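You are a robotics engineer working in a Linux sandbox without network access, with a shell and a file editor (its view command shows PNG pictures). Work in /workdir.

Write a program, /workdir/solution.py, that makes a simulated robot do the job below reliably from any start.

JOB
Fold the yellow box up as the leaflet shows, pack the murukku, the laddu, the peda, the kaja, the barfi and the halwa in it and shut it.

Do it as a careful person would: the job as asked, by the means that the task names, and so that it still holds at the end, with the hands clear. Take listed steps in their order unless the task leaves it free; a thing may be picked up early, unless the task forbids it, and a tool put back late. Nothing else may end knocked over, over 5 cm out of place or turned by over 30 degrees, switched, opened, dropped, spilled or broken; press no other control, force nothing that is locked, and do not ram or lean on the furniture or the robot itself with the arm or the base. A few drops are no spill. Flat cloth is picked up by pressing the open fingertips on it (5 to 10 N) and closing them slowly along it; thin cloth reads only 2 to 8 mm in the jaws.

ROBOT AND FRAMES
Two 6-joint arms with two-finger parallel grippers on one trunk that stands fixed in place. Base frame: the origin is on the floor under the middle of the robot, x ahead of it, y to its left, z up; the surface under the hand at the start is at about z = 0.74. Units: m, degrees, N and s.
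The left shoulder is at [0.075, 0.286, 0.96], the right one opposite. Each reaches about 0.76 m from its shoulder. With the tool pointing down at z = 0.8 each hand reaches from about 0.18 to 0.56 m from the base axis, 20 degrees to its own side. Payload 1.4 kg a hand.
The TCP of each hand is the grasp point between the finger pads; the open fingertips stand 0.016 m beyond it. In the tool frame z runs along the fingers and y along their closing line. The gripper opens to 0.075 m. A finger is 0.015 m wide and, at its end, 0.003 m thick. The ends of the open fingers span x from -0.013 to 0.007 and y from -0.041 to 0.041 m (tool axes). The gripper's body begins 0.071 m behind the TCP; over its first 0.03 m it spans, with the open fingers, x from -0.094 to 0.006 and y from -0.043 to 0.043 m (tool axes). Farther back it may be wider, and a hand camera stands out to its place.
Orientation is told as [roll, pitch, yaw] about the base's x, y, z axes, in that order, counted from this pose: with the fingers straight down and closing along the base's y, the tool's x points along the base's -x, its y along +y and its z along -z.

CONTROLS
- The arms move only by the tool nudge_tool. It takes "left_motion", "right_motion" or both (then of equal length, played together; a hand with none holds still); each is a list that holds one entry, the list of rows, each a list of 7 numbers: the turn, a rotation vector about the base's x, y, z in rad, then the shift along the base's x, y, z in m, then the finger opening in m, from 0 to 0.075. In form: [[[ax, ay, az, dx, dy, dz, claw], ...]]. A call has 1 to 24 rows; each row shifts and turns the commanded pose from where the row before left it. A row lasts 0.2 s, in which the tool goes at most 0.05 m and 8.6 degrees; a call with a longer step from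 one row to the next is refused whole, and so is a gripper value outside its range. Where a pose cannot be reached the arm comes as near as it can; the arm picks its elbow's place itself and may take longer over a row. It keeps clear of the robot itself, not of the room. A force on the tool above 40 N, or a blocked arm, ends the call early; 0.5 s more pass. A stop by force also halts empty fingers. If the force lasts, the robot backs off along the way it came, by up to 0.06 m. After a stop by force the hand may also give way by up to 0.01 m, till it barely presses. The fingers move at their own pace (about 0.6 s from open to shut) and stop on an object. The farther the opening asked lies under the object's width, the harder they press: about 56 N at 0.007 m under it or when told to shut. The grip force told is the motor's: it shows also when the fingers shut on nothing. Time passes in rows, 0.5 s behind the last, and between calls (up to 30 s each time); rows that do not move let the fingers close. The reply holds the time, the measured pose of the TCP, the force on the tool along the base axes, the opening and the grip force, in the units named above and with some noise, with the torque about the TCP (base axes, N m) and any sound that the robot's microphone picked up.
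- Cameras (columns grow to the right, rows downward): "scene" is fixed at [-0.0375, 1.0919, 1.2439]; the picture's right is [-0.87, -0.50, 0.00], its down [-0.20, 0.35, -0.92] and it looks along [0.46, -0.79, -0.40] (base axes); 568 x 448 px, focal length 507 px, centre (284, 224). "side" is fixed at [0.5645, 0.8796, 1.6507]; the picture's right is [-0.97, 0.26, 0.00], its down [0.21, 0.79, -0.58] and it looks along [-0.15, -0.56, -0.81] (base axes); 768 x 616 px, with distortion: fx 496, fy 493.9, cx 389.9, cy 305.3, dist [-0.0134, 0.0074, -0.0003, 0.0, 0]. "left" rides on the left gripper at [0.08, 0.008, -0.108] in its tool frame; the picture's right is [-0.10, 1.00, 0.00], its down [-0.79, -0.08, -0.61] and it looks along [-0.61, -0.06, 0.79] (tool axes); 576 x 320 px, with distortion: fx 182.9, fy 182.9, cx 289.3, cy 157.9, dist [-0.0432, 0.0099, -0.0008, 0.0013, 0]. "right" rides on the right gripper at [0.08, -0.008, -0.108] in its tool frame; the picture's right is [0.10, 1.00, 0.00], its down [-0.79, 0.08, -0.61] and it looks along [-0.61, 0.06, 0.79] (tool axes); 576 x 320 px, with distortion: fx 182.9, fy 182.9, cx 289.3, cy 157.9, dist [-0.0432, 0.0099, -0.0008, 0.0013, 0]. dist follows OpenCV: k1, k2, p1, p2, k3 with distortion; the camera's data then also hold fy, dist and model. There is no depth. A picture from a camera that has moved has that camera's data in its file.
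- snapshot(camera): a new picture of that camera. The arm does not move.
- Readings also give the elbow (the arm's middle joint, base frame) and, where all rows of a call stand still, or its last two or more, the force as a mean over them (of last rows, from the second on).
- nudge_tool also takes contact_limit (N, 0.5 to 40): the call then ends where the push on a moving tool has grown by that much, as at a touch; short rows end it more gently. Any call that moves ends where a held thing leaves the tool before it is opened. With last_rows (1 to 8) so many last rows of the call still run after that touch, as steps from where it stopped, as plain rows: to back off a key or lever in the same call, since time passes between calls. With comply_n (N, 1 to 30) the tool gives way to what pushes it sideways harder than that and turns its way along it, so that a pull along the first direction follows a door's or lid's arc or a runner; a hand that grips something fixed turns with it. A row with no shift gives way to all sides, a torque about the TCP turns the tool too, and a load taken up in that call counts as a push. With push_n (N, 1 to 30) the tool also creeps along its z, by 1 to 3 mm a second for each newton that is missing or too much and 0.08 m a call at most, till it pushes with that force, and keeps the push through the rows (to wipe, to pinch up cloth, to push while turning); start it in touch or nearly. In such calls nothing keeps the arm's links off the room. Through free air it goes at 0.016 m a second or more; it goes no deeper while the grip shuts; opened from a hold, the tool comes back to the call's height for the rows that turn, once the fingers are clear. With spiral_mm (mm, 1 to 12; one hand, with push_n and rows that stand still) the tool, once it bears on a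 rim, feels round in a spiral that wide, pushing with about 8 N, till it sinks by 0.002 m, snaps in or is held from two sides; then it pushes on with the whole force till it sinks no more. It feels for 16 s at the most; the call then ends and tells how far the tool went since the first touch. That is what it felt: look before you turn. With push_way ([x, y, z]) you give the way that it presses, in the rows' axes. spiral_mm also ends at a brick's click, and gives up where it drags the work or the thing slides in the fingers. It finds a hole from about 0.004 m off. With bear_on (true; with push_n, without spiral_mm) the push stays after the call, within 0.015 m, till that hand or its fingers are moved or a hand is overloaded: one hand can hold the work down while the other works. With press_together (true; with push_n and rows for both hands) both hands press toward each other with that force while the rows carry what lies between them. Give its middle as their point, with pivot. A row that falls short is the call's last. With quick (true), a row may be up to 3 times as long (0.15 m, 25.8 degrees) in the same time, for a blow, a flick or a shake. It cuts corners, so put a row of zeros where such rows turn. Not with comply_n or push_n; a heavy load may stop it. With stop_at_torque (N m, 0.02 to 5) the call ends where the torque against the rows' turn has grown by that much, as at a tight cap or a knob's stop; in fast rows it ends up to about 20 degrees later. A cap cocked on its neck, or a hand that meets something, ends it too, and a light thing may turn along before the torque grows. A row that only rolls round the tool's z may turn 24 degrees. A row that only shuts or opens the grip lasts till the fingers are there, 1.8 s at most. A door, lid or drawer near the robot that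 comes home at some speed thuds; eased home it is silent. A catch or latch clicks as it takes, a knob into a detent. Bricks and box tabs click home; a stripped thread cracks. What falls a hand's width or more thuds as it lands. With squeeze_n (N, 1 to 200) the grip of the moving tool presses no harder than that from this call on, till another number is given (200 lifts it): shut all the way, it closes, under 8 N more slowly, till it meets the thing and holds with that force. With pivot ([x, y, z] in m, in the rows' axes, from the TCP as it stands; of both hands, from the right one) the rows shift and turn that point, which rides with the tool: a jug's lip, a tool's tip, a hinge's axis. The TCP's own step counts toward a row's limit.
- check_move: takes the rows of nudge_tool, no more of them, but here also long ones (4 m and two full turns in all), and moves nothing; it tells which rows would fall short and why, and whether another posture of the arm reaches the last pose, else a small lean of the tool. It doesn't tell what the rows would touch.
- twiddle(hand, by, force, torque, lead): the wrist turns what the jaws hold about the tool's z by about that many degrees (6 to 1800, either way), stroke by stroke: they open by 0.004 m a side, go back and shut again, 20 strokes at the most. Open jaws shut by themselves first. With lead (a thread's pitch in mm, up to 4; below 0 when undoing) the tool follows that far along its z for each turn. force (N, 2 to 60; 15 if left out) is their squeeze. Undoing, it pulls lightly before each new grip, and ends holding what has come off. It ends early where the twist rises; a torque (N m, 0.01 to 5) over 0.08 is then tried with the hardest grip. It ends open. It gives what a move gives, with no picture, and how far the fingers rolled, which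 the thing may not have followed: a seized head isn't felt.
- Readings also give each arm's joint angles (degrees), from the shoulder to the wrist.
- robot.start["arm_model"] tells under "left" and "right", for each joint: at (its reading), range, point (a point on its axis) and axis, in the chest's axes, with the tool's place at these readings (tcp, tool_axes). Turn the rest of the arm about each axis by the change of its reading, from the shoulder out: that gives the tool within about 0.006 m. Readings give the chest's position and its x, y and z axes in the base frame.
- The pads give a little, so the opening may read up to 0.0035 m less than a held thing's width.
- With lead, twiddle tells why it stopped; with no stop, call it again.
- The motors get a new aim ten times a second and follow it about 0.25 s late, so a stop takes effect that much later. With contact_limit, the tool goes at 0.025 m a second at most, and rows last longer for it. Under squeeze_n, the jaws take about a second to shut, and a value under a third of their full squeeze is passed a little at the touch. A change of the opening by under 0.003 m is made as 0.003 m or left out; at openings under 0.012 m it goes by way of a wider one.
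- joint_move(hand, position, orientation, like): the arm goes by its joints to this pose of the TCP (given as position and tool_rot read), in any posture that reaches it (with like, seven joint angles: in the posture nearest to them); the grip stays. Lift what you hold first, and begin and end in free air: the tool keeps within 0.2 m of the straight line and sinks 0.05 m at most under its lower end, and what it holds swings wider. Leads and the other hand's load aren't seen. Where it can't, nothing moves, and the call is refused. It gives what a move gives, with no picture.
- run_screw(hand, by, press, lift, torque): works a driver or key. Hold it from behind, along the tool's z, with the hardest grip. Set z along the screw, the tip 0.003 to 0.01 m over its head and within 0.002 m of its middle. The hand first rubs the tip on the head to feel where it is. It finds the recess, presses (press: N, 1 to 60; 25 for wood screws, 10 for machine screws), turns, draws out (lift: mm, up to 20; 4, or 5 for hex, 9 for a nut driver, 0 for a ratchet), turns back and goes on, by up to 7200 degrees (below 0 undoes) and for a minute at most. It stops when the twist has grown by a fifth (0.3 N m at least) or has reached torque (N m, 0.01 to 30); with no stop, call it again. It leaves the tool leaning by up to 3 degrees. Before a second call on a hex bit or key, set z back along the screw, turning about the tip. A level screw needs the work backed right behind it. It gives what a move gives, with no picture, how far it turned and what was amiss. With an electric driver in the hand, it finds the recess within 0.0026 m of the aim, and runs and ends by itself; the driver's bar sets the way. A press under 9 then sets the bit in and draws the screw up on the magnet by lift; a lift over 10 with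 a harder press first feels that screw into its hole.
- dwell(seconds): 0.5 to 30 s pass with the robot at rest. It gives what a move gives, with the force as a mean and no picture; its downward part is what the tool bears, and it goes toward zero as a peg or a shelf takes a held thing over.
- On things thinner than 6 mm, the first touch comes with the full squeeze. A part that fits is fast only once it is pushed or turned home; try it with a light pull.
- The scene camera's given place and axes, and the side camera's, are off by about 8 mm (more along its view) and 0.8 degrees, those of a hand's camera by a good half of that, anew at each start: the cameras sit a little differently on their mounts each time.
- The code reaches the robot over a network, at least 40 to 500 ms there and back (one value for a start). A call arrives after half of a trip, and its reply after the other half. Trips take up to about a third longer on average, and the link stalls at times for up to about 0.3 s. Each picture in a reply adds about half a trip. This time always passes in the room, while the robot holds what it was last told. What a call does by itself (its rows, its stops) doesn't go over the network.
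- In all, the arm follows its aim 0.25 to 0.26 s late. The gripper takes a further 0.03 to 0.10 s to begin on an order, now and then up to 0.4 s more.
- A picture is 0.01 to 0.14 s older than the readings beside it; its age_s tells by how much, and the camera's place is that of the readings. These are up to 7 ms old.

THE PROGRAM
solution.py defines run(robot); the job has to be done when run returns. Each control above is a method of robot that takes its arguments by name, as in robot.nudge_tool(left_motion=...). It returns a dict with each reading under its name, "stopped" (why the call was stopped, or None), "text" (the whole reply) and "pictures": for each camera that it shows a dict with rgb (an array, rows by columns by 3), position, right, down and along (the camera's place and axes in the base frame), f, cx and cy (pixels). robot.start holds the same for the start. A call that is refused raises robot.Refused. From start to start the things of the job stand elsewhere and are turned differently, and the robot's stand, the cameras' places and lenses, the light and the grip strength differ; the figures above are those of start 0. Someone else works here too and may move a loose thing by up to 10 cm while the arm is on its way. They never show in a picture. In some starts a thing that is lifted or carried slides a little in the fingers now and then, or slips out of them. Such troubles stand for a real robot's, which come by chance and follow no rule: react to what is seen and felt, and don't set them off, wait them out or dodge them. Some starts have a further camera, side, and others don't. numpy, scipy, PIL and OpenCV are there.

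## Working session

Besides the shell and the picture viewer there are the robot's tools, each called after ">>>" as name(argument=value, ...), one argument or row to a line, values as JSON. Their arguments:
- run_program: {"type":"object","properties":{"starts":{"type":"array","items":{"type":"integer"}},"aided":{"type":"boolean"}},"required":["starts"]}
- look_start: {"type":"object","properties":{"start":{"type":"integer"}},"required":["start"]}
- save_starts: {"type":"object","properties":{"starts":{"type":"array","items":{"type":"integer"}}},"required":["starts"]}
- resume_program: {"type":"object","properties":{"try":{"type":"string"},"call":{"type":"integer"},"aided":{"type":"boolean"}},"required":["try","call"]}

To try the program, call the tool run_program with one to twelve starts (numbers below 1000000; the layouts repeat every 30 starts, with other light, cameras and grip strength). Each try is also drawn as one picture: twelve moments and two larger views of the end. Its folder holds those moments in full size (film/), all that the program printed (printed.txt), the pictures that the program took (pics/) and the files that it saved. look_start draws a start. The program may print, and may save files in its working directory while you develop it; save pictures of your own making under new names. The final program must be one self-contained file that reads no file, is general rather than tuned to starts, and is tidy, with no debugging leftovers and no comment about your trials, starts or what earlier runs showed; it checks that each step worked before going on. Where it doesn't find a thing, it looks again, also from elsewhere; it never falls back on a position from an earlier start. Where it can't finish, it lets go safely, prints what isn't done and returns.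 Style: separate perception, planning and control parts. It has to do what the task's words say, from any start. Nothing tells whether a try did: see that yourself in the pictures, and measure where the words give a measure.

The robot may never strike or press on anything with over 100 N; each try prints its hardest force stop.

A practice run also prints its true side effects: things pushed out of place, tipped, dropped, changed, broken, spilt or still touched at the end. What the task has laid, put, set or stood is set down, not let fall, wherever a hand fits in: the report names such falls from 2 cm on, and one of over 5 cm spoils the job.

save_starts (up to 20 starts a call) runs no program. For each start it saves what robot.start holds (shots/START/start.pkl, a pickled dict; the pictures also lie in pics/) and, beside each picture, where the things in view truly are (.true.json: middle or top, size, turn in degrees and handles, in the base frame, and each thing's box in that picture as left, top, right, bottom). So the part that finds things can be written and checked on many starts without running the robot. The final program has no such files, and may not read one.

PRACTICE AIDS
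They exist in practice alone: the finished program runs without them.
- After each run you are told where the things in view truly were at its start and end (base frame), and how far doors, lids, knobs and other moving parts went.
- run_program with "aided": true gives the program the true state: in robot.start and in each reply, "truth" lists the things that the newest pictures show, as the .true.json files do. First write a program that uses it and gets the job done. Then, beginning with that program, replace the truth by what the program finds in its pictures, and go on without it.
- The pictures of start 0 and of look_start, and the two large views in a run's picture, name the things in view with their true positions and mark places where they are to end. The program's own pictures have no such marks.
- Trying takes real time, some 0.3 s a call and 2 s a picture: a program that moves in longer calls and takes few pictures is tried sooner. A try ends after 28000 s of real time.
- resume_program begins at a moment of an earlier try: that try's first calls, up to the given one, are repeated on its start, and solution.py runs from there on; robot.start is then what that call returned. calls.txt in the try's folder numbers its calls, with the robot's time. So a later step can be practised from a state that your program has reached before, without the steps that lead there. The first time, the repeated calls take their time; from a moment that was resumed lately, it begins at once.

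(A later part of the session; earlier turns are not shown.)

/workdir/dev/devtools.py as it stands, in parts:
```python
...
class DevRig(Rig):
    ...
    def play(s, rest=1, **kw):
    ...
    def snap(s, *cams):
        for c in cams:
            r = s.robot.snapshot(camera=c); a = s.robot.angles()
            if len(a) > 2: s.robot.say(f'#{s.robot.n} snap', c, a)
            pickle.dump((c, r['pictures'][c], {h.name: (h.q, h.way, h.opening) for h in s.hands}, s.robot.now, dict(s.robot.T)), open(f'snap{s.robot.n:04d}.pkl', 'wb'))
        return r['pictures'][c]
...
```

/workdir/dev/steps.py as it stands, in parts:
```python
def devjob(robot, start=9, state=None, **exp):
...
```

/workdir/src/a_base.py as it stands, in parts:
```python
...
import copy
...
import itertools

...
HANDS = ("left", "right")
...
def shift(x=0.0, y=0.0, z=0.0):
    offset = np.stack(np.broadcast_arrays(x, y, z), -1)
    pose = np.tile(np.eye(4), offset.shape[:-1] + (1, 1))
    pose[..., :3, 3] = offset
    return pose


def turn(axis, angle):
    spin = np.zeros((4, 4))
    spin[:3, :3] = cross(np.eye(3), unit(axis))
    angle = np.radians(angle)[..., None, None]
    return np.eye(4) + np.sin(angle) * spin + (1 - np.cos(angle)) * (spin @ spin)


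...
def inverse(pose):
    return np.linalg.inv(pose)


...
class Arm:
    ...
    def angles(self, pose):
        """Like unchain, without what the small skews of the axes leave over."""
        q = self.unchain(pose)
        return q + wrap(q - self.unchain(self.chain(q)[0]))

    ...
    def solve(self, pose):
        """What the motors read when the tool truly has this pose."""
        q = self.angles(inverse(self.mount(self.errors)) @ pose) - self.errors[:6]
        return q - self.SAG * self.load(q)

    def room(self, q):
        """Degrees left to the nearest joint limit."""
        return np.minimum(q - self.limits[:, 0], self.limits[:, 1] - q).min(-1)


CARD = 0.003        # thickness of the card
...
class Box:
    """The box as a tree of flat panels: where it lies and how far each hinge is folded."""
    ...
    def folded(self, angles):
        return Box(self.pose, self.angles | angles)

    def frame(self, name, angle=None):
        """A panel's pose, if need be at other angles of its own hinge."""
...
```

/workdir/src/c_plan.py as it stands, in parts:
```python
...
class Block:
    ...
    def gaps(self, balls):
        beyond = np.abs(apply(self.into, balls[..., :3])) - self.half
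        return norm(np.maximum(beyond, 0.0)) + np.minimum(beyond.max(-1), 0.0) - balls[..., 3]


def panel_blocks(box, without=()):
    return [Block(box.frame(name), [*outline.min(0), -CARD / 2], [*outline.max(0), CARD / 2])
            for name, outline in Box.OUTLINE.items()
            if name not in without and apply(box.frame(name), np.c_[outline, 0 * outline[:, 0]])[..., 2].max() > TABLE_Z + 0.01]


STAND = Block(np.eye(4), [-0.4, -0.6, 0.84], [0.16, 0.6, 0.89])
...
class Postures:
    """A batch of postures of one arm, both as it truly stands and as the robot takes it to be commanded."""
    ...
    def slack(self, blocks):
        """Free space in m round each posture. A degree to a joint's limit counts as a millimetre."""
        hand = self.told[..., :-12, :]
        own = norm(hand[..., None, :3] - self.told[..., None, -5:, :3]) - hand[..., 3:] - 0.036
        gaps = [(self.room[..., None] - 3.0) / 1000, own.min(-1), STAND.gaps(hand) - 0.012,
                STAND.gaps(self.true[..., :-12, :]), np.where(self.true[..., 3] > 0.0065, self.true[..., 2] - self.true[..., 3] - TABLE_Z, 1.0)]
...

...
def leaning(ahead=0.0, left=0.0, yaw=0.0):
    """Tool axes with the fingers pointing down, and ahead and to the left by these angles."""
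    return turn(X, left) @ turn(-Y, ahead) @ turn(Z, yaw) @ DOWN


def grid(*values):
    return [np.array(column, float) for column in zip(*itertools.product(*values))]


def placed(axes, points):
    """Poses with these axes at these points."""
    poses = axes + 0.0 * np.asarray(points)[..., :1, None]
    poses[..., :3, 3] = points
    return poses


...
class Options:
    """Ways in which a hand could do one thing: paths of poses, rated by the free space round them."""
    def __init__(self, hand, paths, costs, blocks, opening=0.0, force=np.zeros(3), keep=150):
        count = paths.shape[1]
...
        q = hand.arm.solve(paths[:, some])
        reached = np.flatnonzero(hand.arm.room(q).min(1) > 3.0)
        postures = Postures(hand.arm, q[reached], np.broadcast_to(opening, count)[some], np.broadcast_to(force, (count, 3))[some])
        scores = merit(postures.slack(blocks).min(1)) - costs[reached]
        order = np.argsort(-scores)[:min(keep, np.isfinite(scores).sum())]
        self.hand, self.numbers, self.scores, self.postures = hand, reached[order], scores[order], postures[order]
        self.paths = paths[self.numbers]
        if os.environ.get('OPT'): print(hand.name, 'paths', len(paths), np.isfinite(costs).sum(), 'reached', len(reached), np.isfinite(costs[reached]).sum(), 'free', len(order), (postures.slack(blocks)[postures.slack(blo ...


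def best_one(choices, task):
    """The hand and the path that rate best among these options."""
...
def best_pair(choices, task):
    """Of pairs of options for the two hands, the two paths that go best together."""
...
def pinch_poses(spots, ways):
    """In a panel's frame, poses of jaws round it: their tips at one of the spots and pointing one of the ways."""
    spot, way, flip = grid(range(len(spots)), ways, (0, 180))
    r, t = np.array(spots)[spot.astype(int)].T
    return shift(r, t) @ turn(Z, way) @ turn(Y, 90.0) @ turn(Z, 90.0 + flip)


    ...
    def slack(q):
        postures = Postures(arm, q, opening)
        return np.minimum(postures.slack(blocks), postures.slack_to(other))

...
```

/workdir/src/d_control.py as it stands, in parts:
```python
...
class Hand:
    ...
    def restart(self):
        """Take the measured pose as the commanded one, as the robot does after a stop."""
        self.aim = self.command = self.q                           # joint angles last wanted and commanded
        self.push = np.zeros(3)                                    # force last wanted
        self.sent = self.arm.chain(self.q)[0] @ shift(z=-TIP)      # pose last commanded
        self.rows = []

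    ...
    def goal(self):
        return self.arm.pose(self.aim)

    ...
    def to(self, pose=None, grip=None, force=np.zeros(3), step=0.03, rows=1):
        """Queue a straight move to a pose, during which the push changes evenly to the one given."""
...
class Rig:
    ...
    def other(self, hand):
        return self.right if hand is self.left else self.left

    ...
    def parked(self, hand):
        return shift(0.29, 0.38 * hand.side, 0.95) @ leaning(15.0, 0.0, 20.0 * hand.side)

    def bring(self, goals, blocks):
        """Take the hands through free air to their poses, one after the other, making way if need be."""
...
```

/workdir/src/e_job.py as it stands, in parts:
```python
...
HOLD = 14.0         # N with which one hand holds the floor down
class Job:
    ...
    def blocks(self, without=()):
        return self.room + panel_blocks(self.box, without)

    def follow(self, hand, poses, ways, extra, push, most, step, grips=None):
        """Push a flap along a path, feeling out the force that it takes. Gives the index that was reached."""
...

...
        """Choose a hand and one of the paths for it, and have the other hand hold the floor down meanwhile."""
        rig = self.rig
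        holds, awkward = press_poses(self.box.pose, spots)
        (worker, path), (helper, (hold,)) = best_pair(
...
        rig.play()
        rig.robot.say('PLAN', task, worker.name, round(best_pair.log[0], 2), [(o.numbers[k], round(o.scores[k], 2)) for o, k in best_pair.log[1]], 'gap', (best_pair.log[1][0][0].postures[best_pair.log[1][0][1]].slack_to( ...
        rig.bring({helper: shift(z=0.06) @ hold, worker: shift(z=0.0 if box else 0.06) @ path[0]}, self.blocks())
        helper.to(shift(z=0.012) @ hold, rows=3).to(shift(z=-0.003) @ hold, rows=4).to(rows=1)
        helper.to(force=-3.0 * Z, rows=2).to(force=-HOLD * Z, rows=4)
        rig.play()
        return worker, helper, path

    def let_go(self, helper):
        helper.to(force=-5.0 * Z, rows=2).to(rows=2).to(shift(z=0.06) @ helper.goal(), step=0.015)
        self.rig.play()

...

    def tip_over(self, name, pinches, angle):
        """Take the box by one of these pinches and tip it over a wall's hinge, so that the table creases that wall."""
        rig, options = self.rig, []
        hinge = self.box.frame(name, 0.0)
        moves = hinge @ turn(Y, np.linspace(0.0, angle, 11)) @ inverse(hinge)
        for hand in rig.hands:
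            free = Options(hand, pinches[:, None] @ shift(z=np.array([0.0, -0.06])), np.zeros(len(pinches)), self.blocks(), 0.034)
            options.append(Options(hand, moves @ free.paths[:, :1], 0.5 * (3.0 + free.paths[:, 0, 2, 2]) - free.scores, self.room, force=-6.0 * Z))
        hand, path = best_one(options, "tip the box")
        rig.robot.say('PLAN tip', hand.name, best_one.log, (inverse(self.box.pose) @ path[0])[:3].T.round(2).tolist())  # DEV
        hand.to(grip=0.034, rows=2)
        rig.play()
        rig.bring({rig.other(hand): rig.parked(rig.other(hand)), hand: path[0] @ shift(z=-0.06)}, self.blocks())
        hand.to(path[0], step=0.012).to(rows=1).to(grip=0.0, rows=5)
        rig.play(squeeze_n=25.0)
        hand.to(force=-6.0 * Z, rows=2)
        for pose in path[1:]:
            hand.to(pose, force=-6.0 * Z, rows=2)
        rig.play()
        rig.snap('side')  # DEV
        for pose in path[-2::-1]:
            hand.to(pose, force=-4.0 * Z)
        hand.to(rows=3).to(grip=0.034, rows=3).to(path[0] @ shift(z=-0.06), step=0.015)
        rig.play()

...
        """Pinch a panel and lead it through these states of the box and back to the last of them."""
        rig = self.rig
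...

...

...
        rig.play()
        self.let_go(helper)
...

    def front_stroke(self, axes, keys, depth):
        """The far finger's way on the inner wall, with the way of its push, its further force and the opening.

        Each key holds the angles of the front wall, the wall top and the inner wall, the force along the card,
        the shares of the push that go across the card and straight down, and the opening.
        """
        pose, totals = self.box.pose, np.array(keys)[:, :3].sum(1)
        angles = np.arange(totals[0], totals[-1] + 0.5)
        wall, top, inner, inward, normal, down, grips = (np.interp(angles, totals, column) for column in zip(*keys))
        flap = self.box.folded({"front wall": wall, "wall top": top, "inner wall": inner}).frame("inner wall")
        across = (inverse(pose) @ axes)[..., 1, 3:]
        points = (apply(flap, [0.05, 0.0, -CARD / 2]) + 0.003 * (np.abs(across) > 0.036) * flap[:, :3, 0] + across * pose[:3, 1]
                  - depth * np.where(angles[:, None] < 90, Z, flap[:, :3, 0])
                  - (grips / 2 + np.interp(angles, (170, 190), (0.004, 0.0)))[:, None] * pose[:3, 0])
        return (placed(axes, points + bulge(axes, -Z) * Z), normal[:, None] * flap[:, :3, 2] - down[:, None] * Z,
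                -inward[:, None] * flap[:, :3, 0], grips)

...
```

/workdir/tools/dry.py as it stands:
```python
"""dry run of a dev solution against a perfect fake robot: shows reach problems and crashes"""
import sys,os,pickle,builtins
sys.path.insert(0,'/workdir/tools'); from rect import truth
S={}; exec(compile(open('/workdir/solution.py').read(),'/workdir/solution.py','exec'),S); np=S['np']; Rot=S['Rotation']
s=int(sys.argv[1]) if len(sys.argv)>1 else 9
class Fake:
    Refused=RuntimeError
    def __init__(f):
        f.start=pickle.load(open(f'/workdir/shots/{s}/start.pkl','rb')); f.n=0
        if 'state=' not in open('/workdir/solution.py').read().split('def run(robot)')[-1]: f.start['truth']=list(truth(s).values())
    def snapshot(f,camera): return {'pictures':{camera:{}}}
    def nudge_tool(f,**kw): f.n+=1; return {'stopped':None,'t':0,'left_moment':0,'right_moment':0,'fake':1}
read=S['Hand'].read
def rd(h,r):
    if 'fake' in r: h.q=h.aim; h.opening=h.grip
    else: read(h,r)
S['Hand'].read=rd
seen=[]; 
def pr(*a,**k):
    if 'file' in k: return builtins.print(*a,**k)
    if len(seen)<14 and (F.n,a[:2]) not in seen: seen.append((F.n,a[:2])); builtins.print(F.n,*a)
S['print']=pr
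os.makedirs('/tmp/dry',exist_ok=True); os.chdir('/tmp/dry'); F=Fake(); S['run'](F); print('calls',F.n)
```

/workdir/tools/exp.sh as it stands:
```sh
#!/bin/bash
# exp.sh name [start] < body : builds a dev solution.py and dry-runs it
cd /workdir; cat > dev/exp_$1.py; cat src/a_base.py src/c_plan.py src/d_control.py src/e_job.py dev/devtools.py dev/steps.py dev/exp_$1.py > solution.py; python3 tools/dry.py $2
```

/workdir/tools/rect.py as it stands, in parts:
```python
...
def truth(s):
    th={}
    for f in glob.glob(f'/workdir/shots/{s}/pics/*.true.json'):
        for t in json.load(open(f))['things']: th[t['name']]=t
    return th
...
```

```bash
cd /workdir
python3 - <<'E'
p='src/c_plan.py'; s=open(p).read()
s=s.replace("0 * outline[:, 0]])[:, 2].max()","0 * outline[:, 0]])[..., 2].max()")
open(p,'w').write(s)
p='src/e_job.py'; s=open(p).read()
s=s.replace("def hold_and_reach(self, paths, costs, grips, forces, touched, spots, task):","def hold_and_reach(self, paths, costs, grips, forces, touched, spots, task, box=None):")
s=s.replace("""            [(Options(hand, paths, costs, self.blocks(touched), grips, forces),
              Options(rig.other(hand), holds[:, None], awkward, self.blocks(), force=-HOLD * Z)) for hand in rig.hands], task)""","""            [(Options(hand, paths, costs, self.room + panel_blocks(box or self.box, touched), grips, forces),
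              Options(rig.other(hand), holds[:, None], awkward, self.room + panel_blocks(box or self.box), force=-HOLD * Z)) for hand in rig.hands], task)
        for hand, grip in ((worker, np.ravel(grips)[0]), (helper, 0.0)):
            if hand.grip != grip:
                hand.to(grip=grip, rows=3)
        rig.play()""")
s=s.replace("worker: shift(z=0.06) @ path[0]}, self.blocks())\n        helper.to","worker: shift(z=0.0 if box else 0.06) @ path[0]}, self.blocks())\n        helper.to")
s=s.replace("""    def front_stroke(self""","""    def bend(self, name, pinches, keys, task):
        \"\"\"Pinch a panel and lead it through these states of the box and back to the last of them.\"\"\"
        rig = self.rig
        states = list(itertools.accumulate(keys, dict.__or__, initial=self.box.angles))

        def course(parts):
            return self.box.folded({hinge: np.interp(parts, range(len(states)), [state[hinge] for state in states]) for hinge in Box.PARENT})

        box = course(np.r_[0.0, np.linspace(0, len(keys), 4 * len(keys) + 1)])
        paths = box.frame(name) @ pinches[:, None]
        paths[:, 0] = paths[:, 0] @ shift(z=-0.05)
        grips = np.where(np.arange(paths.shape[1]) % (paths.shape[1] - 1) < 2, 0.03, CARD)
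        worker, helper, path = self.hold_and_reach(paths, np.zeros(len(paths)), grips, np.zeros(3), (name,),
                                                   [(u, v) for u in (-0.05, -0.01, 0.03) for v in (-0.06, -0.02, 0.02, 0.06)], task, box)
        worker.to(path[1], step=0.012).to(rows=1).to(grip=0.0, rows=5)
        rig.play(squeeze_n=35.0)
        for k, pose in enumerate(path[2:]):
            worker.to(pose, step=0.015)
            if k % 4 == 3: rig.play(); rig.snap('side', 'scene')  # DEV
        worker.to(grip=0.03, rows=3).to(path[-1] @ shift(z=-0.05), step=0.015)
        rig.play()
        self.let_go(helper)
        self.box.angles = states[-1]

    def front_stroke(self""")
open(p,'w').write(s)
p='src/c_plan.py'; s=open(p).read()
s=s.replace("some = np.unique(np.linspace(0, count - 1, 9).round().astype(int))","some = np.arange(count) if count < 20 else np.linspace(0, count - 1, 9).round().astype(int)")
s=s.replace("""        return np.concatenate(gaps + [block.gaps(self.true) for block in blocks], -1).min(-1)""","""        return functools.reduce(np.minimum, [gap.min(-1) for gap in gaps + [block.gaps(self.true) for block in blocks]])""")
open(p,'w').write(s)
p='src/a_base.py'; s=open(p).read()
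s=s.replace("import itertools","import functools\nimport itertools")
open(p,'w').write(s)
E
cat > tools/feas.py <<'E'
"""offline feasibility helper: gives job with the box placed anywhere"""
import sys; sys.argv=['x','9']
exec(open('/workdir/tools/dry.py').read().split("os.makedirs")[0])
os.chdir('/tmp/dry'); F=Fake(); globals().update(S); print=builtins.print
def fresh(x,y,yaw=0,tray_y=None,**ang):
    job,rig=devjob(F,state='034_start9/state233.pkl')
    for b in job.room: b.into=b.into@shift(y=-0.138-(y-0.275 if tray_y is None else tray_y))
    job.box.pose=shift(x,y,.74)@turn(Z,yaw)
    for n in Box.PARENT:
        k=''.join(w[0] for w in n.split())
        if k in ang: job.box.angles[n]=ang[k]
    for h in rig.hands: h.q=h.arm.solve(rig.parked(h)); h.restart(); h.grip=0.
    return job,rig
def attempt(f):
    best_pair.log=best_one.log=None
    try: f()
    except Failure as e: return 'X'+('' if 'room' in str(e) else ':'+str(e)[:14])
    return f'{best_pair.log[0]:.1f}{best_pair.log[1][0][0].hand.name[0]}' if best_pair.log else f'{best_one.log[0]:.2f}'
E
cat >> dev/steps.py <<'E'
def side_pinches(box): return np.concatenate([box.frame(n + ' side') @ pinch_poses([(0.02, t) for t in (-0.04, 0, 0.04)], 180 + np.arange(-60, 61, 10)) for n in HANDS])
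def wing_pinches(side, ways=np.arange(-10, 101, 10), ts=(0.125,)): return pinch_poses([(0.022, -side * t) for t in ts], 180 - side * ways)
def tuck_pinches(): return pinch_poses([(0.02, t) for t in (-0.06, -0.03, 0, 0.03, 0.06)], 180 + np.arange(-90, 91, 15))
E
tools/exp.sh 19 <<'E'
@guarded
def run(robot):
    job, rig = devjob(robot, state='034_start9/state233.pkl'); L, R = rig.hands
E
cat > /tmp/t.py <<'E'
exec(open('/workdir/tools/feas.py').read())
import time
for y in (0.03,0.13,0.25):
  for x in (0.28,0.33,0.38,0.43):
    t0=time.time(); out=[]
    for a in (50,70):
        job,rig=fresh(x,y); out.append(attempt(lambda: job.tip_over('back wall',side_pinches(job.box),a)))
    for n,s in (('right wing',-1),('left wing',1)):
        job,rig=fresh(x,y,bw=30); out.append(attempt(lambda: job.bend(n,wing_pinches(s,np.arange(-40,41,10),(0.07,0.1,0.125)),[{'back wall':92,'lid':10},{'lid':65},{'back wall':55,'lid':37}],'lid')))
    for n,s in (('right wing',-1),('left wing',1)):
        job,rig=fresh(x,y,bw=55,l=37); out.append(attempt(lambda: job.bend(n,wing_pinches(s),[{n:125},{n:70}],'wing')))
    job,rig=fresh(x,y,bw=55,l=37,lw=70,rw=70); out.append(attempt(lambda: job.bend('tuck flap',tuck_pinches(),[{'tuck flap':115},{'tuck flap':65}],'tuck')))
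    print(y,x,'tip50,70',out[:2],'lid r,l',out[2:4],'wings r,l',out[4:6],'tuck',out[6],round(time.time()-t0))
E
python3 /tmp/t.py; python3 - <<'E'
import sys; sys.path.insert(0,'/workdir/tools'); from rect import truth
print(sorted(round(truth(s)['pink tray']['centre'][1]+0.275,2) for s in range(30)))
E
```

```text
calls 0
0.03 0.28 tip50,70 ['X', 'X'] lid r,l ['X', 'X'] wings r,l ['2.7r', '2.7l'] tuck X 16
0.03 0.33 tip50,70 ['X', 'X'] lid r,l ['X', 'X'] wings r,l ['2.6r', 'X'] tuck X 15
0.03 0.38 tip50,70 ['0.37', 'X'] lid r,l ['X', 'X'] wings r,l ['2.9r', 'X'] tuck X 16
0.03 0.43 tip50,70 ['0.42', 'X'] lid r,l ['X', 'X'] wings r,l ['2.8r', 'X'] tuck X 16
0.13 0.28 tip50,70 ['X', 'X'] lid r,l ['X', 'X'] wings r,l ['2.2r', '2.3l'] tuck X 14
0.13 0.33 tip50,70 ['0.20', 'X'] lid r,l ['X', 'X'] wings r,l ['X', 'X'] tuck X 14
0.13 0.38 tip50,70 ['0.32', 'X'] lid r,l ['X', 'X'] wings r,l ['X', 'X'] tuck X 15
0.13 0.43 tip50,70 ['0.71', 'X'] lid r,l ['X', 'X'] wings r,l ['X', 'X'] tuck X 16
0.25 0.28 tip50,70 ['X', 'X'] lid r,l ['X', 'X'] wings r,l ['X', 'X'] tuck 1.9r 14
0.25 0.33 tip50,70 ['0.24', 'X'] lid r,l ['X', 'X'] wings r,l ['X', 'X'] tuck 2.0r 15
0.25 0.38 tip50,70 ['0.36', 'X'] lid r,l ['X', 'X'] wings r,l ['X', 'X'] tuck X 16
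0.25 0.43 tip50,70 ['0.72', 'X'] lid r,l ['X', 'X'] wings r,l ['X', 'X'] tuck X 16Traceback (most recent call last):
  File "<stdin>", line 2, in <module>
  File "<stdin>", line 2, in <genexpr>
KeyError: 'pink tray'
```

```bash
cd /workdir && cat >> tools/feas.py <<'E'
_init=Options.__init__; seen_opts=[]
def _spy(s,hand,paths,costs,blocks,*a,**k):
    _init(s,hand,paths,costs,blocks,*a,**k); q=hand.arm.solve(paths[:,::max(1,paths.shape[1]//19)]); r=hand.arm.room(q).min(1) if len(q) else np.array([-99.])
    j=np.minimum(q-hand.arm.limits[:,0],hand.arm.limits[:,1]-q)[r.argmax()] if len(q) else np.zeros((1,6))
    seen_opts.append(f"{hand.name[0]}{(r>3).sum()}/{len(s.scores)}"+(f"(j{j.min(0).argmin()+1}@{j.min(1).argmin()}:{r.max():.0f})" if r.max()<=3 else ''))
Options.__init__=_spy
def why(f):
    seen_opts.clear(); return attempt(f)+' '+' '.join(seen_opts)
E
cat > /tmp/t.py <<'E'
exec(open('/workdir/tools/feas.py').read())
job,rig=fresh(.3,.1); print(rig.left.arm.limits.T, rig.left.arm.points.round(3).tolist())
for y in (0.03,0.13,0.25):
  for x in (0.26,0.33):
    n,s='right wing',-1
    job,rig=fresh(x,y,bw=30); print(y,x,'lid',why(lambda: job.bend(n,wing_pinches(s,np.arange(-40,41,10),(0.07,0.1,0.125)),[{'back wall':92,'lid':10},{'lid':65},{'back wall':55,'lid':37}],'lid')))
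    for n,s in (('right wing',-1),('left wing',1)):
        job,rig=fresh(x,y,bw=55,l=37); print('   ',n,why(lambda: job.bend(n,wing_pinches(s),[{n:125},{n:70}],'wing')))
    job,rig=fresh(x,y,bw=55,l=37,lw=70,rw=70); print('    tuck',why(lambda: job.bend('tuck flap',tuck_pinches(),[{'tuck flap':115},{'tuck flap':65}],'tuck')))
E
python3 /tmp/t.py; python3 - <<'E'
import sys; sys.path.insert(0,'/workdir/tools'); from rect import truth
print(sorted(round(truth(s)['peda']['centre'][1]+0.23,2) for s in range(30) if 'peda' in truth(s)))
E
```

```text
[[-148.  -88.    2.  -88.    2. -118.]
 [ 173.  118.  175.   88.  178.  118.]] [[0.06, 0.3, 0.919], [0.08, 0.3, 0.96], [0.08, 0.3, 1.224], [0.325, 0.3, 1.284], [0.399, 0.3, 1.324], [0.434, 0.3, 1.284]]
0.03 0.26 lid X l0/0(j4@0:-58) r1486/0 r0/0(j4@9:-25) l1661/0
    right wing 2.6r l0/0(j6@0:-18) r1486/130 r7/3 l1661/125
    left wing 2.7l l8/2 r1486/110 r0/0(j6@1:-23) l1661/146
    tuck X l0/0(j4@5:-4) r1486/88 r0/0(j4@5:-0) l1661/87
0.03 0.33 lid X l0/0(j4@0:-58) r1519/0 r0/0(j4@0:-43) l1762/0
    right wing 2.6r l0/0(j4@0:-17) r1519/150 r8/5 l1762/150
    left wing X l7/0 r1519/150 r0/0(j6@1:-17) l1762/150
    tuck X l0/0(j6@5:2) r1519/150 r3/0 l1762/150
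0.13 0.26 lid X l0/0(j4@0:-57) r1156/0 r0/0(j4@9:-26) l1720/0
    right wing 2.2r l0/0(j4@5:-6) r1156/106 r4/1 l1720/106
    left wing 2.4l l6/1 r1156/98 r0/0(j6@1:-29) l1720/127
    tuck X l0/0(j4@5:-22) r1156/74 r3/0 l1720/64
0.13 0.33 lid X l0/0(j4@0:-57) r1170/0 r0/0(j4@9:-20) l1980/0
    right wing X l0/0(j4@0:-6) r1170/150 r0/0(j4@5:2) l1980/150
    left wing X l5/0 r1170/150 r0/0(j6@1:-24) l1980/150
    tuck X l0/0(j4@5:-11) r1170/150 r6/0 l1980/150
0.25 0.26 lid X l0/0(j4@0:-56) r1010/0 r1/0 l1637/0
    right wing X l2/0 r1010/53 r0/0(j4@5:-11) l1637/95
    left wing X l4/0 r1010/64 r0/0(j6@5:-28) l1637/101
    tuck 1.4r l0/0(j4@5:-43) r1010/41 r11/1 l1637/35
0.25 0.33 lid X l0/0(j4@0:-56) r1067/0 r0/0(j4@9:2) l2090/0
    right wing X l1/0 r1067/150 r0/0(j4@5:-8) l2090/150
    left wing X l2/0 r1067/150 r0/0(j6@1:-30) l2090/150
    tuck 2.0r l0/0(j4@5:-44) r1067/150 r17/1 l2090/150
[0.03, 0.03, 0.04, 0.04, 0.04, 0.04, 0.09, 0.09, 0.09, 0.09, 0.09, 0.13, 0.14, 0.14, 0.14, 0.14, 0.18, 0.18, 0.18, 0.18, 0.18, 0.18, 0.18, 0.18, 0.18, 0.23, 0.23, 0.24, 0.24, 0.24]
```

```bash
cd /workdir
python3 - <<'E'
p='src/e_job.py'; s=open(p).read()
a=s.index("    def bend(self"); b=s.index("    def front_stroke(self")
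s=s[:a]+'''    def lift_lid(self):
        """With a finger under a wing, swing the back wall upright and the lid half way over the box."""
        rig, start = self.rig, self.box.angles["back wall"] + self.box.angles["lid"]

        def course(totals):
            lid = np.interp(totals, (start, max(start + 25.0, 101.0), 135.0), (self.box.angles["lid"], max(10.0, self.box.angles["lid"] + 9.0), 44.0))
            return self.box.folded({"back wall": totals - lid, "lid": lid})

        def stroke(axes, side, totals):
            lid = course(totals).frame("lid")
            edge = lid[:, :3, 3] + 0.095 * lid[:, :3, 0] + 0.135 * side * lid[:, :3, 1]
            return placed(axes, edge - 0.008 * lid[:, :3, 2] + 0.033 * axes[..., :3, 2]), lid[:, :3, 2]

        side, ahead, left, yaw = grid((-1, 1), (-10, 5, 20, 35), (45, 55, 65, 75), (-90, 90))
        axes = (self.box.pose @ leaning(0.0, -side * left) @ turn(-Y, ahead) @ turn(Z, yaw))[:, None]
        totals = np.r_[start - 9.0, np.linspace(start - 9.0, 135.0, 9)]
        paths, ways = stroke(axes, side[:, None, None], totals)
        paths[:, 0] = paths[:, 0] @ shift(z=-0.06)
        worker, helper, path = self.hold_and_reach(
            paths, (ahead + 75 - left) / 70, 0.0, 2.0 * ways, ("left wing", "right wing"),
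            [(u, v) for u in (-0.06, -0.04, -0.02) for v in (-0.06, -0.02, 0.02, 0.06)], "lift the lid", course(np.maximum(totals, start)))
        worker.to(path[1], step=0.012)
        rig.play()
        poses, ways = stroke(path[1], np.sign((inverse(self.box.pose) @ path[1])[1, 3]), np.arange(start - 9.0, 135.5))
        reached = self.follow(worker, poses, ways, 0.0 * ways, 1.5, 3.0, 0.04)
        for k in range(reached, max(0, int(72.0 - start)), -8):
            worker.to(poses[k])
        worker.to(worker.goal() @ shift(z=-0.06), step=0.015)
        rig.play()
        self.let_go(helper)
        self.box.angles |= {"back wall": 53.0, "lid": 23.0}

    def bites(self, name, spots, slants, last, give=0.0):
        """Paths on which wide jaws take a lid's flap askew, shut on it, twist it and let it go again.

        Gives the paths, their costs, the openings along them and the box as it is meanwhile.
        """
        first, rest = self.box.angles[name], 0.6 * last - 3.0
        paths, costs, pinches = [], [], pinch_poses([(0.016, t) for t in spots], 180.0 + np.array(slants))
        back = give * np.array([0, 0, 0, 0, 1, 2, 3, 4, 2, 0, 0, 0]) / 4
        box = self.box.folded({hinge: self.box.angles[hinge] - share * back for hinge, share in (("back wall", 0.65), ("lid", 0.35))})
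        for skew in (25.0, 35.0, 45.0, 55.0):
            angles = np.r_[[first + skew] * 3, np.linspace(first + skew, last, 5), (last + rest) / 2, [rest] * 3]
            depth = 0.043 * (np.cos(np.radians(skew)) - 1.0)
            aside = (0.043 * np.sin(np.radians(skew)) + (0.016 + depth) * np.tan(np.radians(skew))) / 2
            offsets = shift(np.r_[[depth] * 3, np.zeros(9)], 0.0, np.r_[[-aside] * 3, np.zeros(9)])
            paths.append(box.frame(name, angles) @ offsets @ pinches[:, None] @ shift(z=np.r_[-0.05, np.zeros(10), -0.045]))
            costs.append(np.full(len(pinches), (skew / 70.0) ** 2) + 0.5 * (1.0 + pinches[:, 0, 2]))
        grips = np.r_[0.064, 0.064, 0.026, np.zeros(7), 0.026, 0.026]
        return np.concatenate(paths), np.concatenate(costs), grips, box

    def twist(self, chosen, grips):
        for part in (range(1, 2), range(2, 4), range(4, 8), range(8, 12)):
            for (hand, path), k in itertools.product(chosen, part):
                hand.to(path[k], grips[k], rows=4)
            self.rig.play(2, squeeze_n=35.0)
            self.rig.snap(chosen[0][0].name, 'side')  # DEV

    def crease_wings(self):
        """Fold both wings in at once, so that neither hand turns the box."""
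        rig, options = self.rig, []
        for hand in rig.hands:
            name = hand.name + " wing"
            paths, costs, grips, _ = self.bites(name, -hand.side * np.array([0.09, 0.115]), -hand.side * np.arange(-20, 51, 10), 100.0)
            options.append(Options(hand, paths, costs, self.blocks((name, "lid")), grips))
            hand.to(grip=grips[0], rows=3)
        chosen = best_pair([options], "crease the wings")
        rig.play()
        rig.bring({hand: path[0] for hand, path in chosen}, self.blocks())
        self.twist(chosen, grips)
        self.box.angles |= {"left wing": 57.0, "right wing": 57.0}

    def crease_tuck(self):
        paths, costs, grips, box = self.bites("tuck flap", (-0.04, 0.0, 0.04), np.arange(-60, 61, 15), 115.0, 25.0)
        worker, helper, path = self.hold_and_reach(
            paths, costs, grips, np.zeros(3), ("tuck flap", "lid"),
            [(u, v) for u in (-0.05, -0.01, 0.03) for v in (-0.06, -0.02, 0.02, 0.06)], "crease the tuck flap", box)
        self.twist([(worker, path)], grips)
        self.let_go(helper)
        self.box.angles["tuck flap"] = 66.0

'''+s[b:]
s=s.replace("def tip_over(self, name, pinches, angle):","def tip_over(self, name, pinches, angle, target):")
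s=s.replace("moves = hinge @ turn(Y, np.linspace(0.0, angle, 11)) @ inverse(hinge)","moves = np.r_[hinge @ turn(Y, np.linspace(0.0, angle, 11)) @ inverse(hinge), [target @ inverse(self.box.pose)]]")
s=s.replace("for pose in path[1:]:\n            hand.to(pose, force=-6.0","for pose in path[1:-1]:\n            hand.to(pose, force=-6.0")
s=s.replace("""        for pose in path[-2::-1]:
            hand.to(pose, force=-4.0 * Z)
        hand.to(rows=3).to(grip=0.034, rows=3).to(path[0] @ shift(z=-0.06), step=0.015)
        rig.play()""","""        for pose in path[-3::-1]:
            hand.to(pose, force=-4.0 * Z)
        hand.to(rows=2).to(path[-1], step=0.015).to(rows=2).to(grip=0.034, rows=3).to(path[-1] @ shift(z=-0.06), step=0.015)
        rig.play()
        self.box.pose = target
        self.box.angles[name] = 0.6 * (angle - 12.0)""")
open(p,'w').write(s)
E
tools/exp.sh 19 <<'E'
@guarded
def run(robot):
    job, rig = devjob(robot, state='034_start9/state233.pkl'); L, R = rig.hands
E
cat > /tmp/t.py <<'E'
exec(open('/workdir/tools/feas.py').read())
for y in (0.03,0.13,0.25):
  for x in (0.31,0.37,0.43):
    job,rig=fresh(.44,y); a=attempt(lambda: job.tip_over('back wall',side_pinches(job.box),55,shift(x,y,.74)))
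    job,rig=fresh(x,y,bw=25); print(y,x,'tip',a,'| lid',why(job.lift_lid),end='')
    job,rig=fresh(x,y,bw=53,l=23); print(' | wings',why(job.crease_wings),end='')
    job,rig=fresh(x,y,bw=53,l=23,lw=57,rw=57); print(' | tuck',why(job.crease_tuck))
E
python3 /tmp/t.py
```

```text
calls 0
0.03 0.31 tip X | lid X l18/0 r1486/3 r14/0 l1696/3 | wings 2.6l l48/32 r48/40 | tuck 2.7r l95/58 r1497/150 r61/45 l1739/150
0.03 0.37 tip X | lid 1.7r l18/0 r1516/21 r14/3 l1785/15 | wings 2.4l l48/19 r48/40 | tuck 2.7r l95/55 r1544/150 r70/37 l1785/150
0.03 0.43 tip X | lid 1.2r l18/0 r1579/19 r14/3 l1787/13 | wings 2.2l l53/9 r54/42 | tuck 2.5r l94/38 r1591/150 r81/25 l1752/150
0.13 0.31 tip X | lid X l17/0 r1161/2 r16/0 l1809/2 | wings 2.6l l48/28 r48/40 | tuck 2.7r l129/88 r1162/150 r48/27 l1910/150
0.13 0.37 tip X | lid 1.1r l13/0 r1165/19 r17/1 l2014/7 | wings 2.4l l47/18 r52/42 | tuck 2.7l l116/77 r1206/150 r51/19 l2029/150
0.13 0.43 tip X | lid X l12/0 r1255/15 r19/1 l2041/5 | wings 2.2l l47/8 r56/31 | tuck 2.6l l91/56 r1346/150 r57/10 l2021/150
0.25 0.31 tip X | lid X l10/0 r1029/0 r16/0 l1758/1 | wings 2.2l l34/18 r50/19 | tuck 2.6l l128/97 r1058/150 r50/11 l1975/150
0.25 0.37 tip X | lid X l13/0 r1080/19 r16/0 l2192/1 | wings 2.3l l35/16 r56/11 | tuck 2.6l l106/83 r1096/150 r53/4 l2245/150
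0.25 0.43 tip X | lid X l18/0 r1122/11 r16/0 l2293/2 | wings 1.8l l32/7 r62/4 | tuck 2.4l l90/72 r1167/111 r54/0 l2298/150
```

```bash
cd /workdir && cat >> tools/feas.py <<'E'
def explain(k=0, top=4):
    """what limits the k-th Options built last"""
    hand,paths,costs,blocks,a,kw=built[k]; n=paths.shape[1]; some=np.arange(n) if n<20 else np.linspace(0,n-1,9).round().astype(int)
    opening=a[0] if a else kw.get('opening',0.); force=a[1] if len(a)>1 else kw.get('force',np.zeros(3))
    q=hand.arm.solve(paths[:,some]); ok=np.flatnonzero((hand.arm.room(q).min(1)>3)&np.isfinite(costs))
    if not len(ok): return print('none reached')
    P=Postures(hand.arm,q[ok],np.broadcast_to(opening,n)[some],np.broadcast_to(force,(n,3))[some]); s=P.slack(blocks).min(1)
    for i in np.argsort(-s)[:top]:
        p=P[i]; g={'base':p.slack([])}|{f'b{j}{(b.half*2000).round().astype(int).tolist()}':b.gaps(p.true).min(-1) for j,b in enumerate(blocks)}|{'room':(p.room-3)/1000,'stand':STAND.gaps(p.told[...,:-12,:]).min(-1)-.012}
        print('  ',hand.name,ok[i],[f'{n}@{v.argmin()}:{v.min()*1000:.0f}' for n,v in sorted(g.items(),key=lambda e:e[1].min())[:3]])
built=[]
def _spy2(s,hand,paths,costs,blocks,*a,**k): built.append((hand,paths,costs,blocks,a,k)); _spy(s,hand,paths,costs,blocks,*a,**k)
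Options.__init__=_spy2
def why(f):
    seen_opts.clear(); built.clear(); return attempt(f)+' '+' '.join(seen_opts)
E
cat > /tmp/t.py <<'E'
exec(open('/workdir/tools/feas.py').read())
for y in (0.03,0.25):
  for x in (0.37,):
    job,rig=fresh(x,y,bw=25); print(y,x,why(job.lift_lid)); explain(0,2); explain(2,3); explain(3,3)
    job,rig=fresh(.44,y); print(why(lambda: job.tip_over('back wall',side_pinches(job.box),55,shift(x,y,.74)))); explain(1,2)
E
python3 /tmp/t.py
```

```text
0.03 0.37 1.7r l18/0 r1516/21 r14/3 l1785/15
   left 57 ['b2[350, 808, 320]@0:-55', 'b8[43, 175, 3]@8:5', 'b7[164, 184, 3]@7:10']
   left 61 ['b2[350, 808, 320]@0:-56', 'base@1:-25', 'room@9:19']
   right 8 ['b8[43, 175, 3]@6:12', 'base@1:14', 'room@1:14']
   right 9 ['b0[280, 200, 14]@1:1', 'b1[230, 145, 40]@1:1', 'base@9:5']
   right 10 ['b0[280, 200, 14]@1:1', 'base@1:5', 'b7[164, 184, 3]@9:14']
   left 2241 ['b5[53, 188, 3]@0:5', 'b4[7, 188, 3]@0:5', 'b7[164, 184, 3]@9:6']
   left 2156 ['b7[164, 184, 3]@9:3', 'b8[43, 175, 3]@9:5', 'b5[53, 188, 3]@0:6']
   left 1437 ['b5[53, 188, 3]@0:3', 'b4[7, 188, 3]@0:3', 'b8[43, 175, 3]@9:4']
X l38/30 l0/0(j4@10:-4) r38/26 r0/0(j4@10:-1)
none reached
0.25 0.37 X l13/0 r1080/19 r16/0 l2192/1
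   left 25 ['b1[230, 145, 40]@1:-26', 'b0[280, 200, 14]@1:-16', 'base@0:-13']
   left 27 ['b1[230, 145, 40]@1:-27', 'b0[280, 200, 14]@1:-18', 'base@1:-14']
   right 18 ['b0[280, 200, 14]@1:-11', 'b1[230, 145, 40]@0:-5', 'base@1:1']
   right 16 ['base@1:-14', 'room@1:-14', 'b1[230, 145, 40]@1:-13']
   right 8 ['base@1:-14', 'room@1:-14', 'b1[230, 145, 40]@1:-13']
   left 2144 ['b16[43, 151, 3]@9:1', 'b7[164, 184, 3]@9:2', 'b13[52, 170, 3]@0:4']
   left 1648 ['b7[164, 184, 3]@9:-0', 'b16[43, 151, 3]@9:1', 'b13[52, 170, 3]@0:1']
   left 1660 ['b4[7, 188, 3]@0:-0', 'b5[53, 188, 3]@0:1', 'b14[60, 47, 3]@0:3']
X l44/37 l0/0(j4@10:1) r45/7 r0/0(j4@10:-0)
none reached
```

```bash
cd /workdir && python3 - <<'E'
p='src/e_job.py'; s=open(p).read()
s=s.replace("grid((-1, 1), (-10, 5, 20, 35), (45, 55, 65, 75), (-90, 90))","grid((-1, 1), (0, 8, 16, 24, 32), (45, 55, 65, 75), (-20, 0, 20))")
s=s.replace("""[(u, v) for u in (-0.06, -0.04, -0.02) for v in (-0.06, -0.02, 0.02, 0.06)], "lift the lid\"""","""[(u, v) for u in (-0.058, -0.04) for v in (-0.055, -0.04, -0.02, 0.02, 0.04, 0.055)], "lift the lid\"""")
s=s.replace("135.0), (self.box.angles[\"lid\"], max(10.0, self.box.angles[\"lid\"] + 9.0), 44.0))","130.0), (self.box.angles[\"lid\"], max(10.0, self.box.angles[\"lid\"] + 9.0), 39.0))")
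s=s.replace("np.linspace(start - 9.0, 135.0, 9)","np.linspace(start - 9.0, 130.0, 9)").replace("np.arange(start - 9.0, 135.5)","np.arange(start - 9.0, 130.5)")
open(p,'w').write(s)
E
tools/exp.sh 19 <<'E'
@guarded
def run(robot):
    job, rig = devjob(robot, state='034_start9/state233.pkl'); L, R = rig.hands
E
cat > /tmp/t.py <<'E'
exec(open('/workdir/tools/feas.py').read())
for y in (0.03,0.13,0.25):
  for x in (0.31,0.34,0.37,0.40):
    job,rig=fresh(.44,y); a=attempt(lambda: job.tip_over('back wall',side_pinches(job.box),48,shift(x,y,.74)))
    job,rig=fresh(x,y,bw=21); print(y,x,'tip',a,'| lid',why(job.lift_lid))
E
python3 /tmp/t.py
```

```text
calls 0
0.03 0.31 tip X | lid 1.9r l54/0 r1486/16 r59/4 l1682/15
0.03 0.34 tip 0.53 | lid 1.8r l54/0 r1495/28 r60/7 l1729/30
0.03 0.37 tip 0.53 | lid 1.5r l54/0 r1509/37 r60/13 l1771/33
0.03 0.4 tip 0.53 | lid 1.5r l48/0 r1527/29 r60/11 l1813/32
0.13 0.31 tip 0.00 | lid 1.7r l40/0 r1156/7 r60/3 l1777/8
0.13 0.34 tip 0.27 | lid 1.7r l39/0 r1163/21 r60/5 l1917/20
0.13 0.37 tip 0.55 | lid 1.4r l39/0 r1156/26 r60/12 l1997/24
0.13 0.4 tip 0.71 | lid 1.3r l42/0 r1172/26 r60/10 l2029/22
0.25 0.31 tip 0.10 | lid X l26/0 r1017/0 r60/4 l1698/1
0.25 0.34 tip 0.61 | lid 0.8r l27/0 r1060/9 r60/2 l1913/3
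0.25 0.37 tip 0.61 | lid 1.4r l27/0 r1080/15 r60/3 l2163/4
0.25 0.4 tip 0.72 | lid X l27/0 r1080/13 r60/0 l2279/8
```

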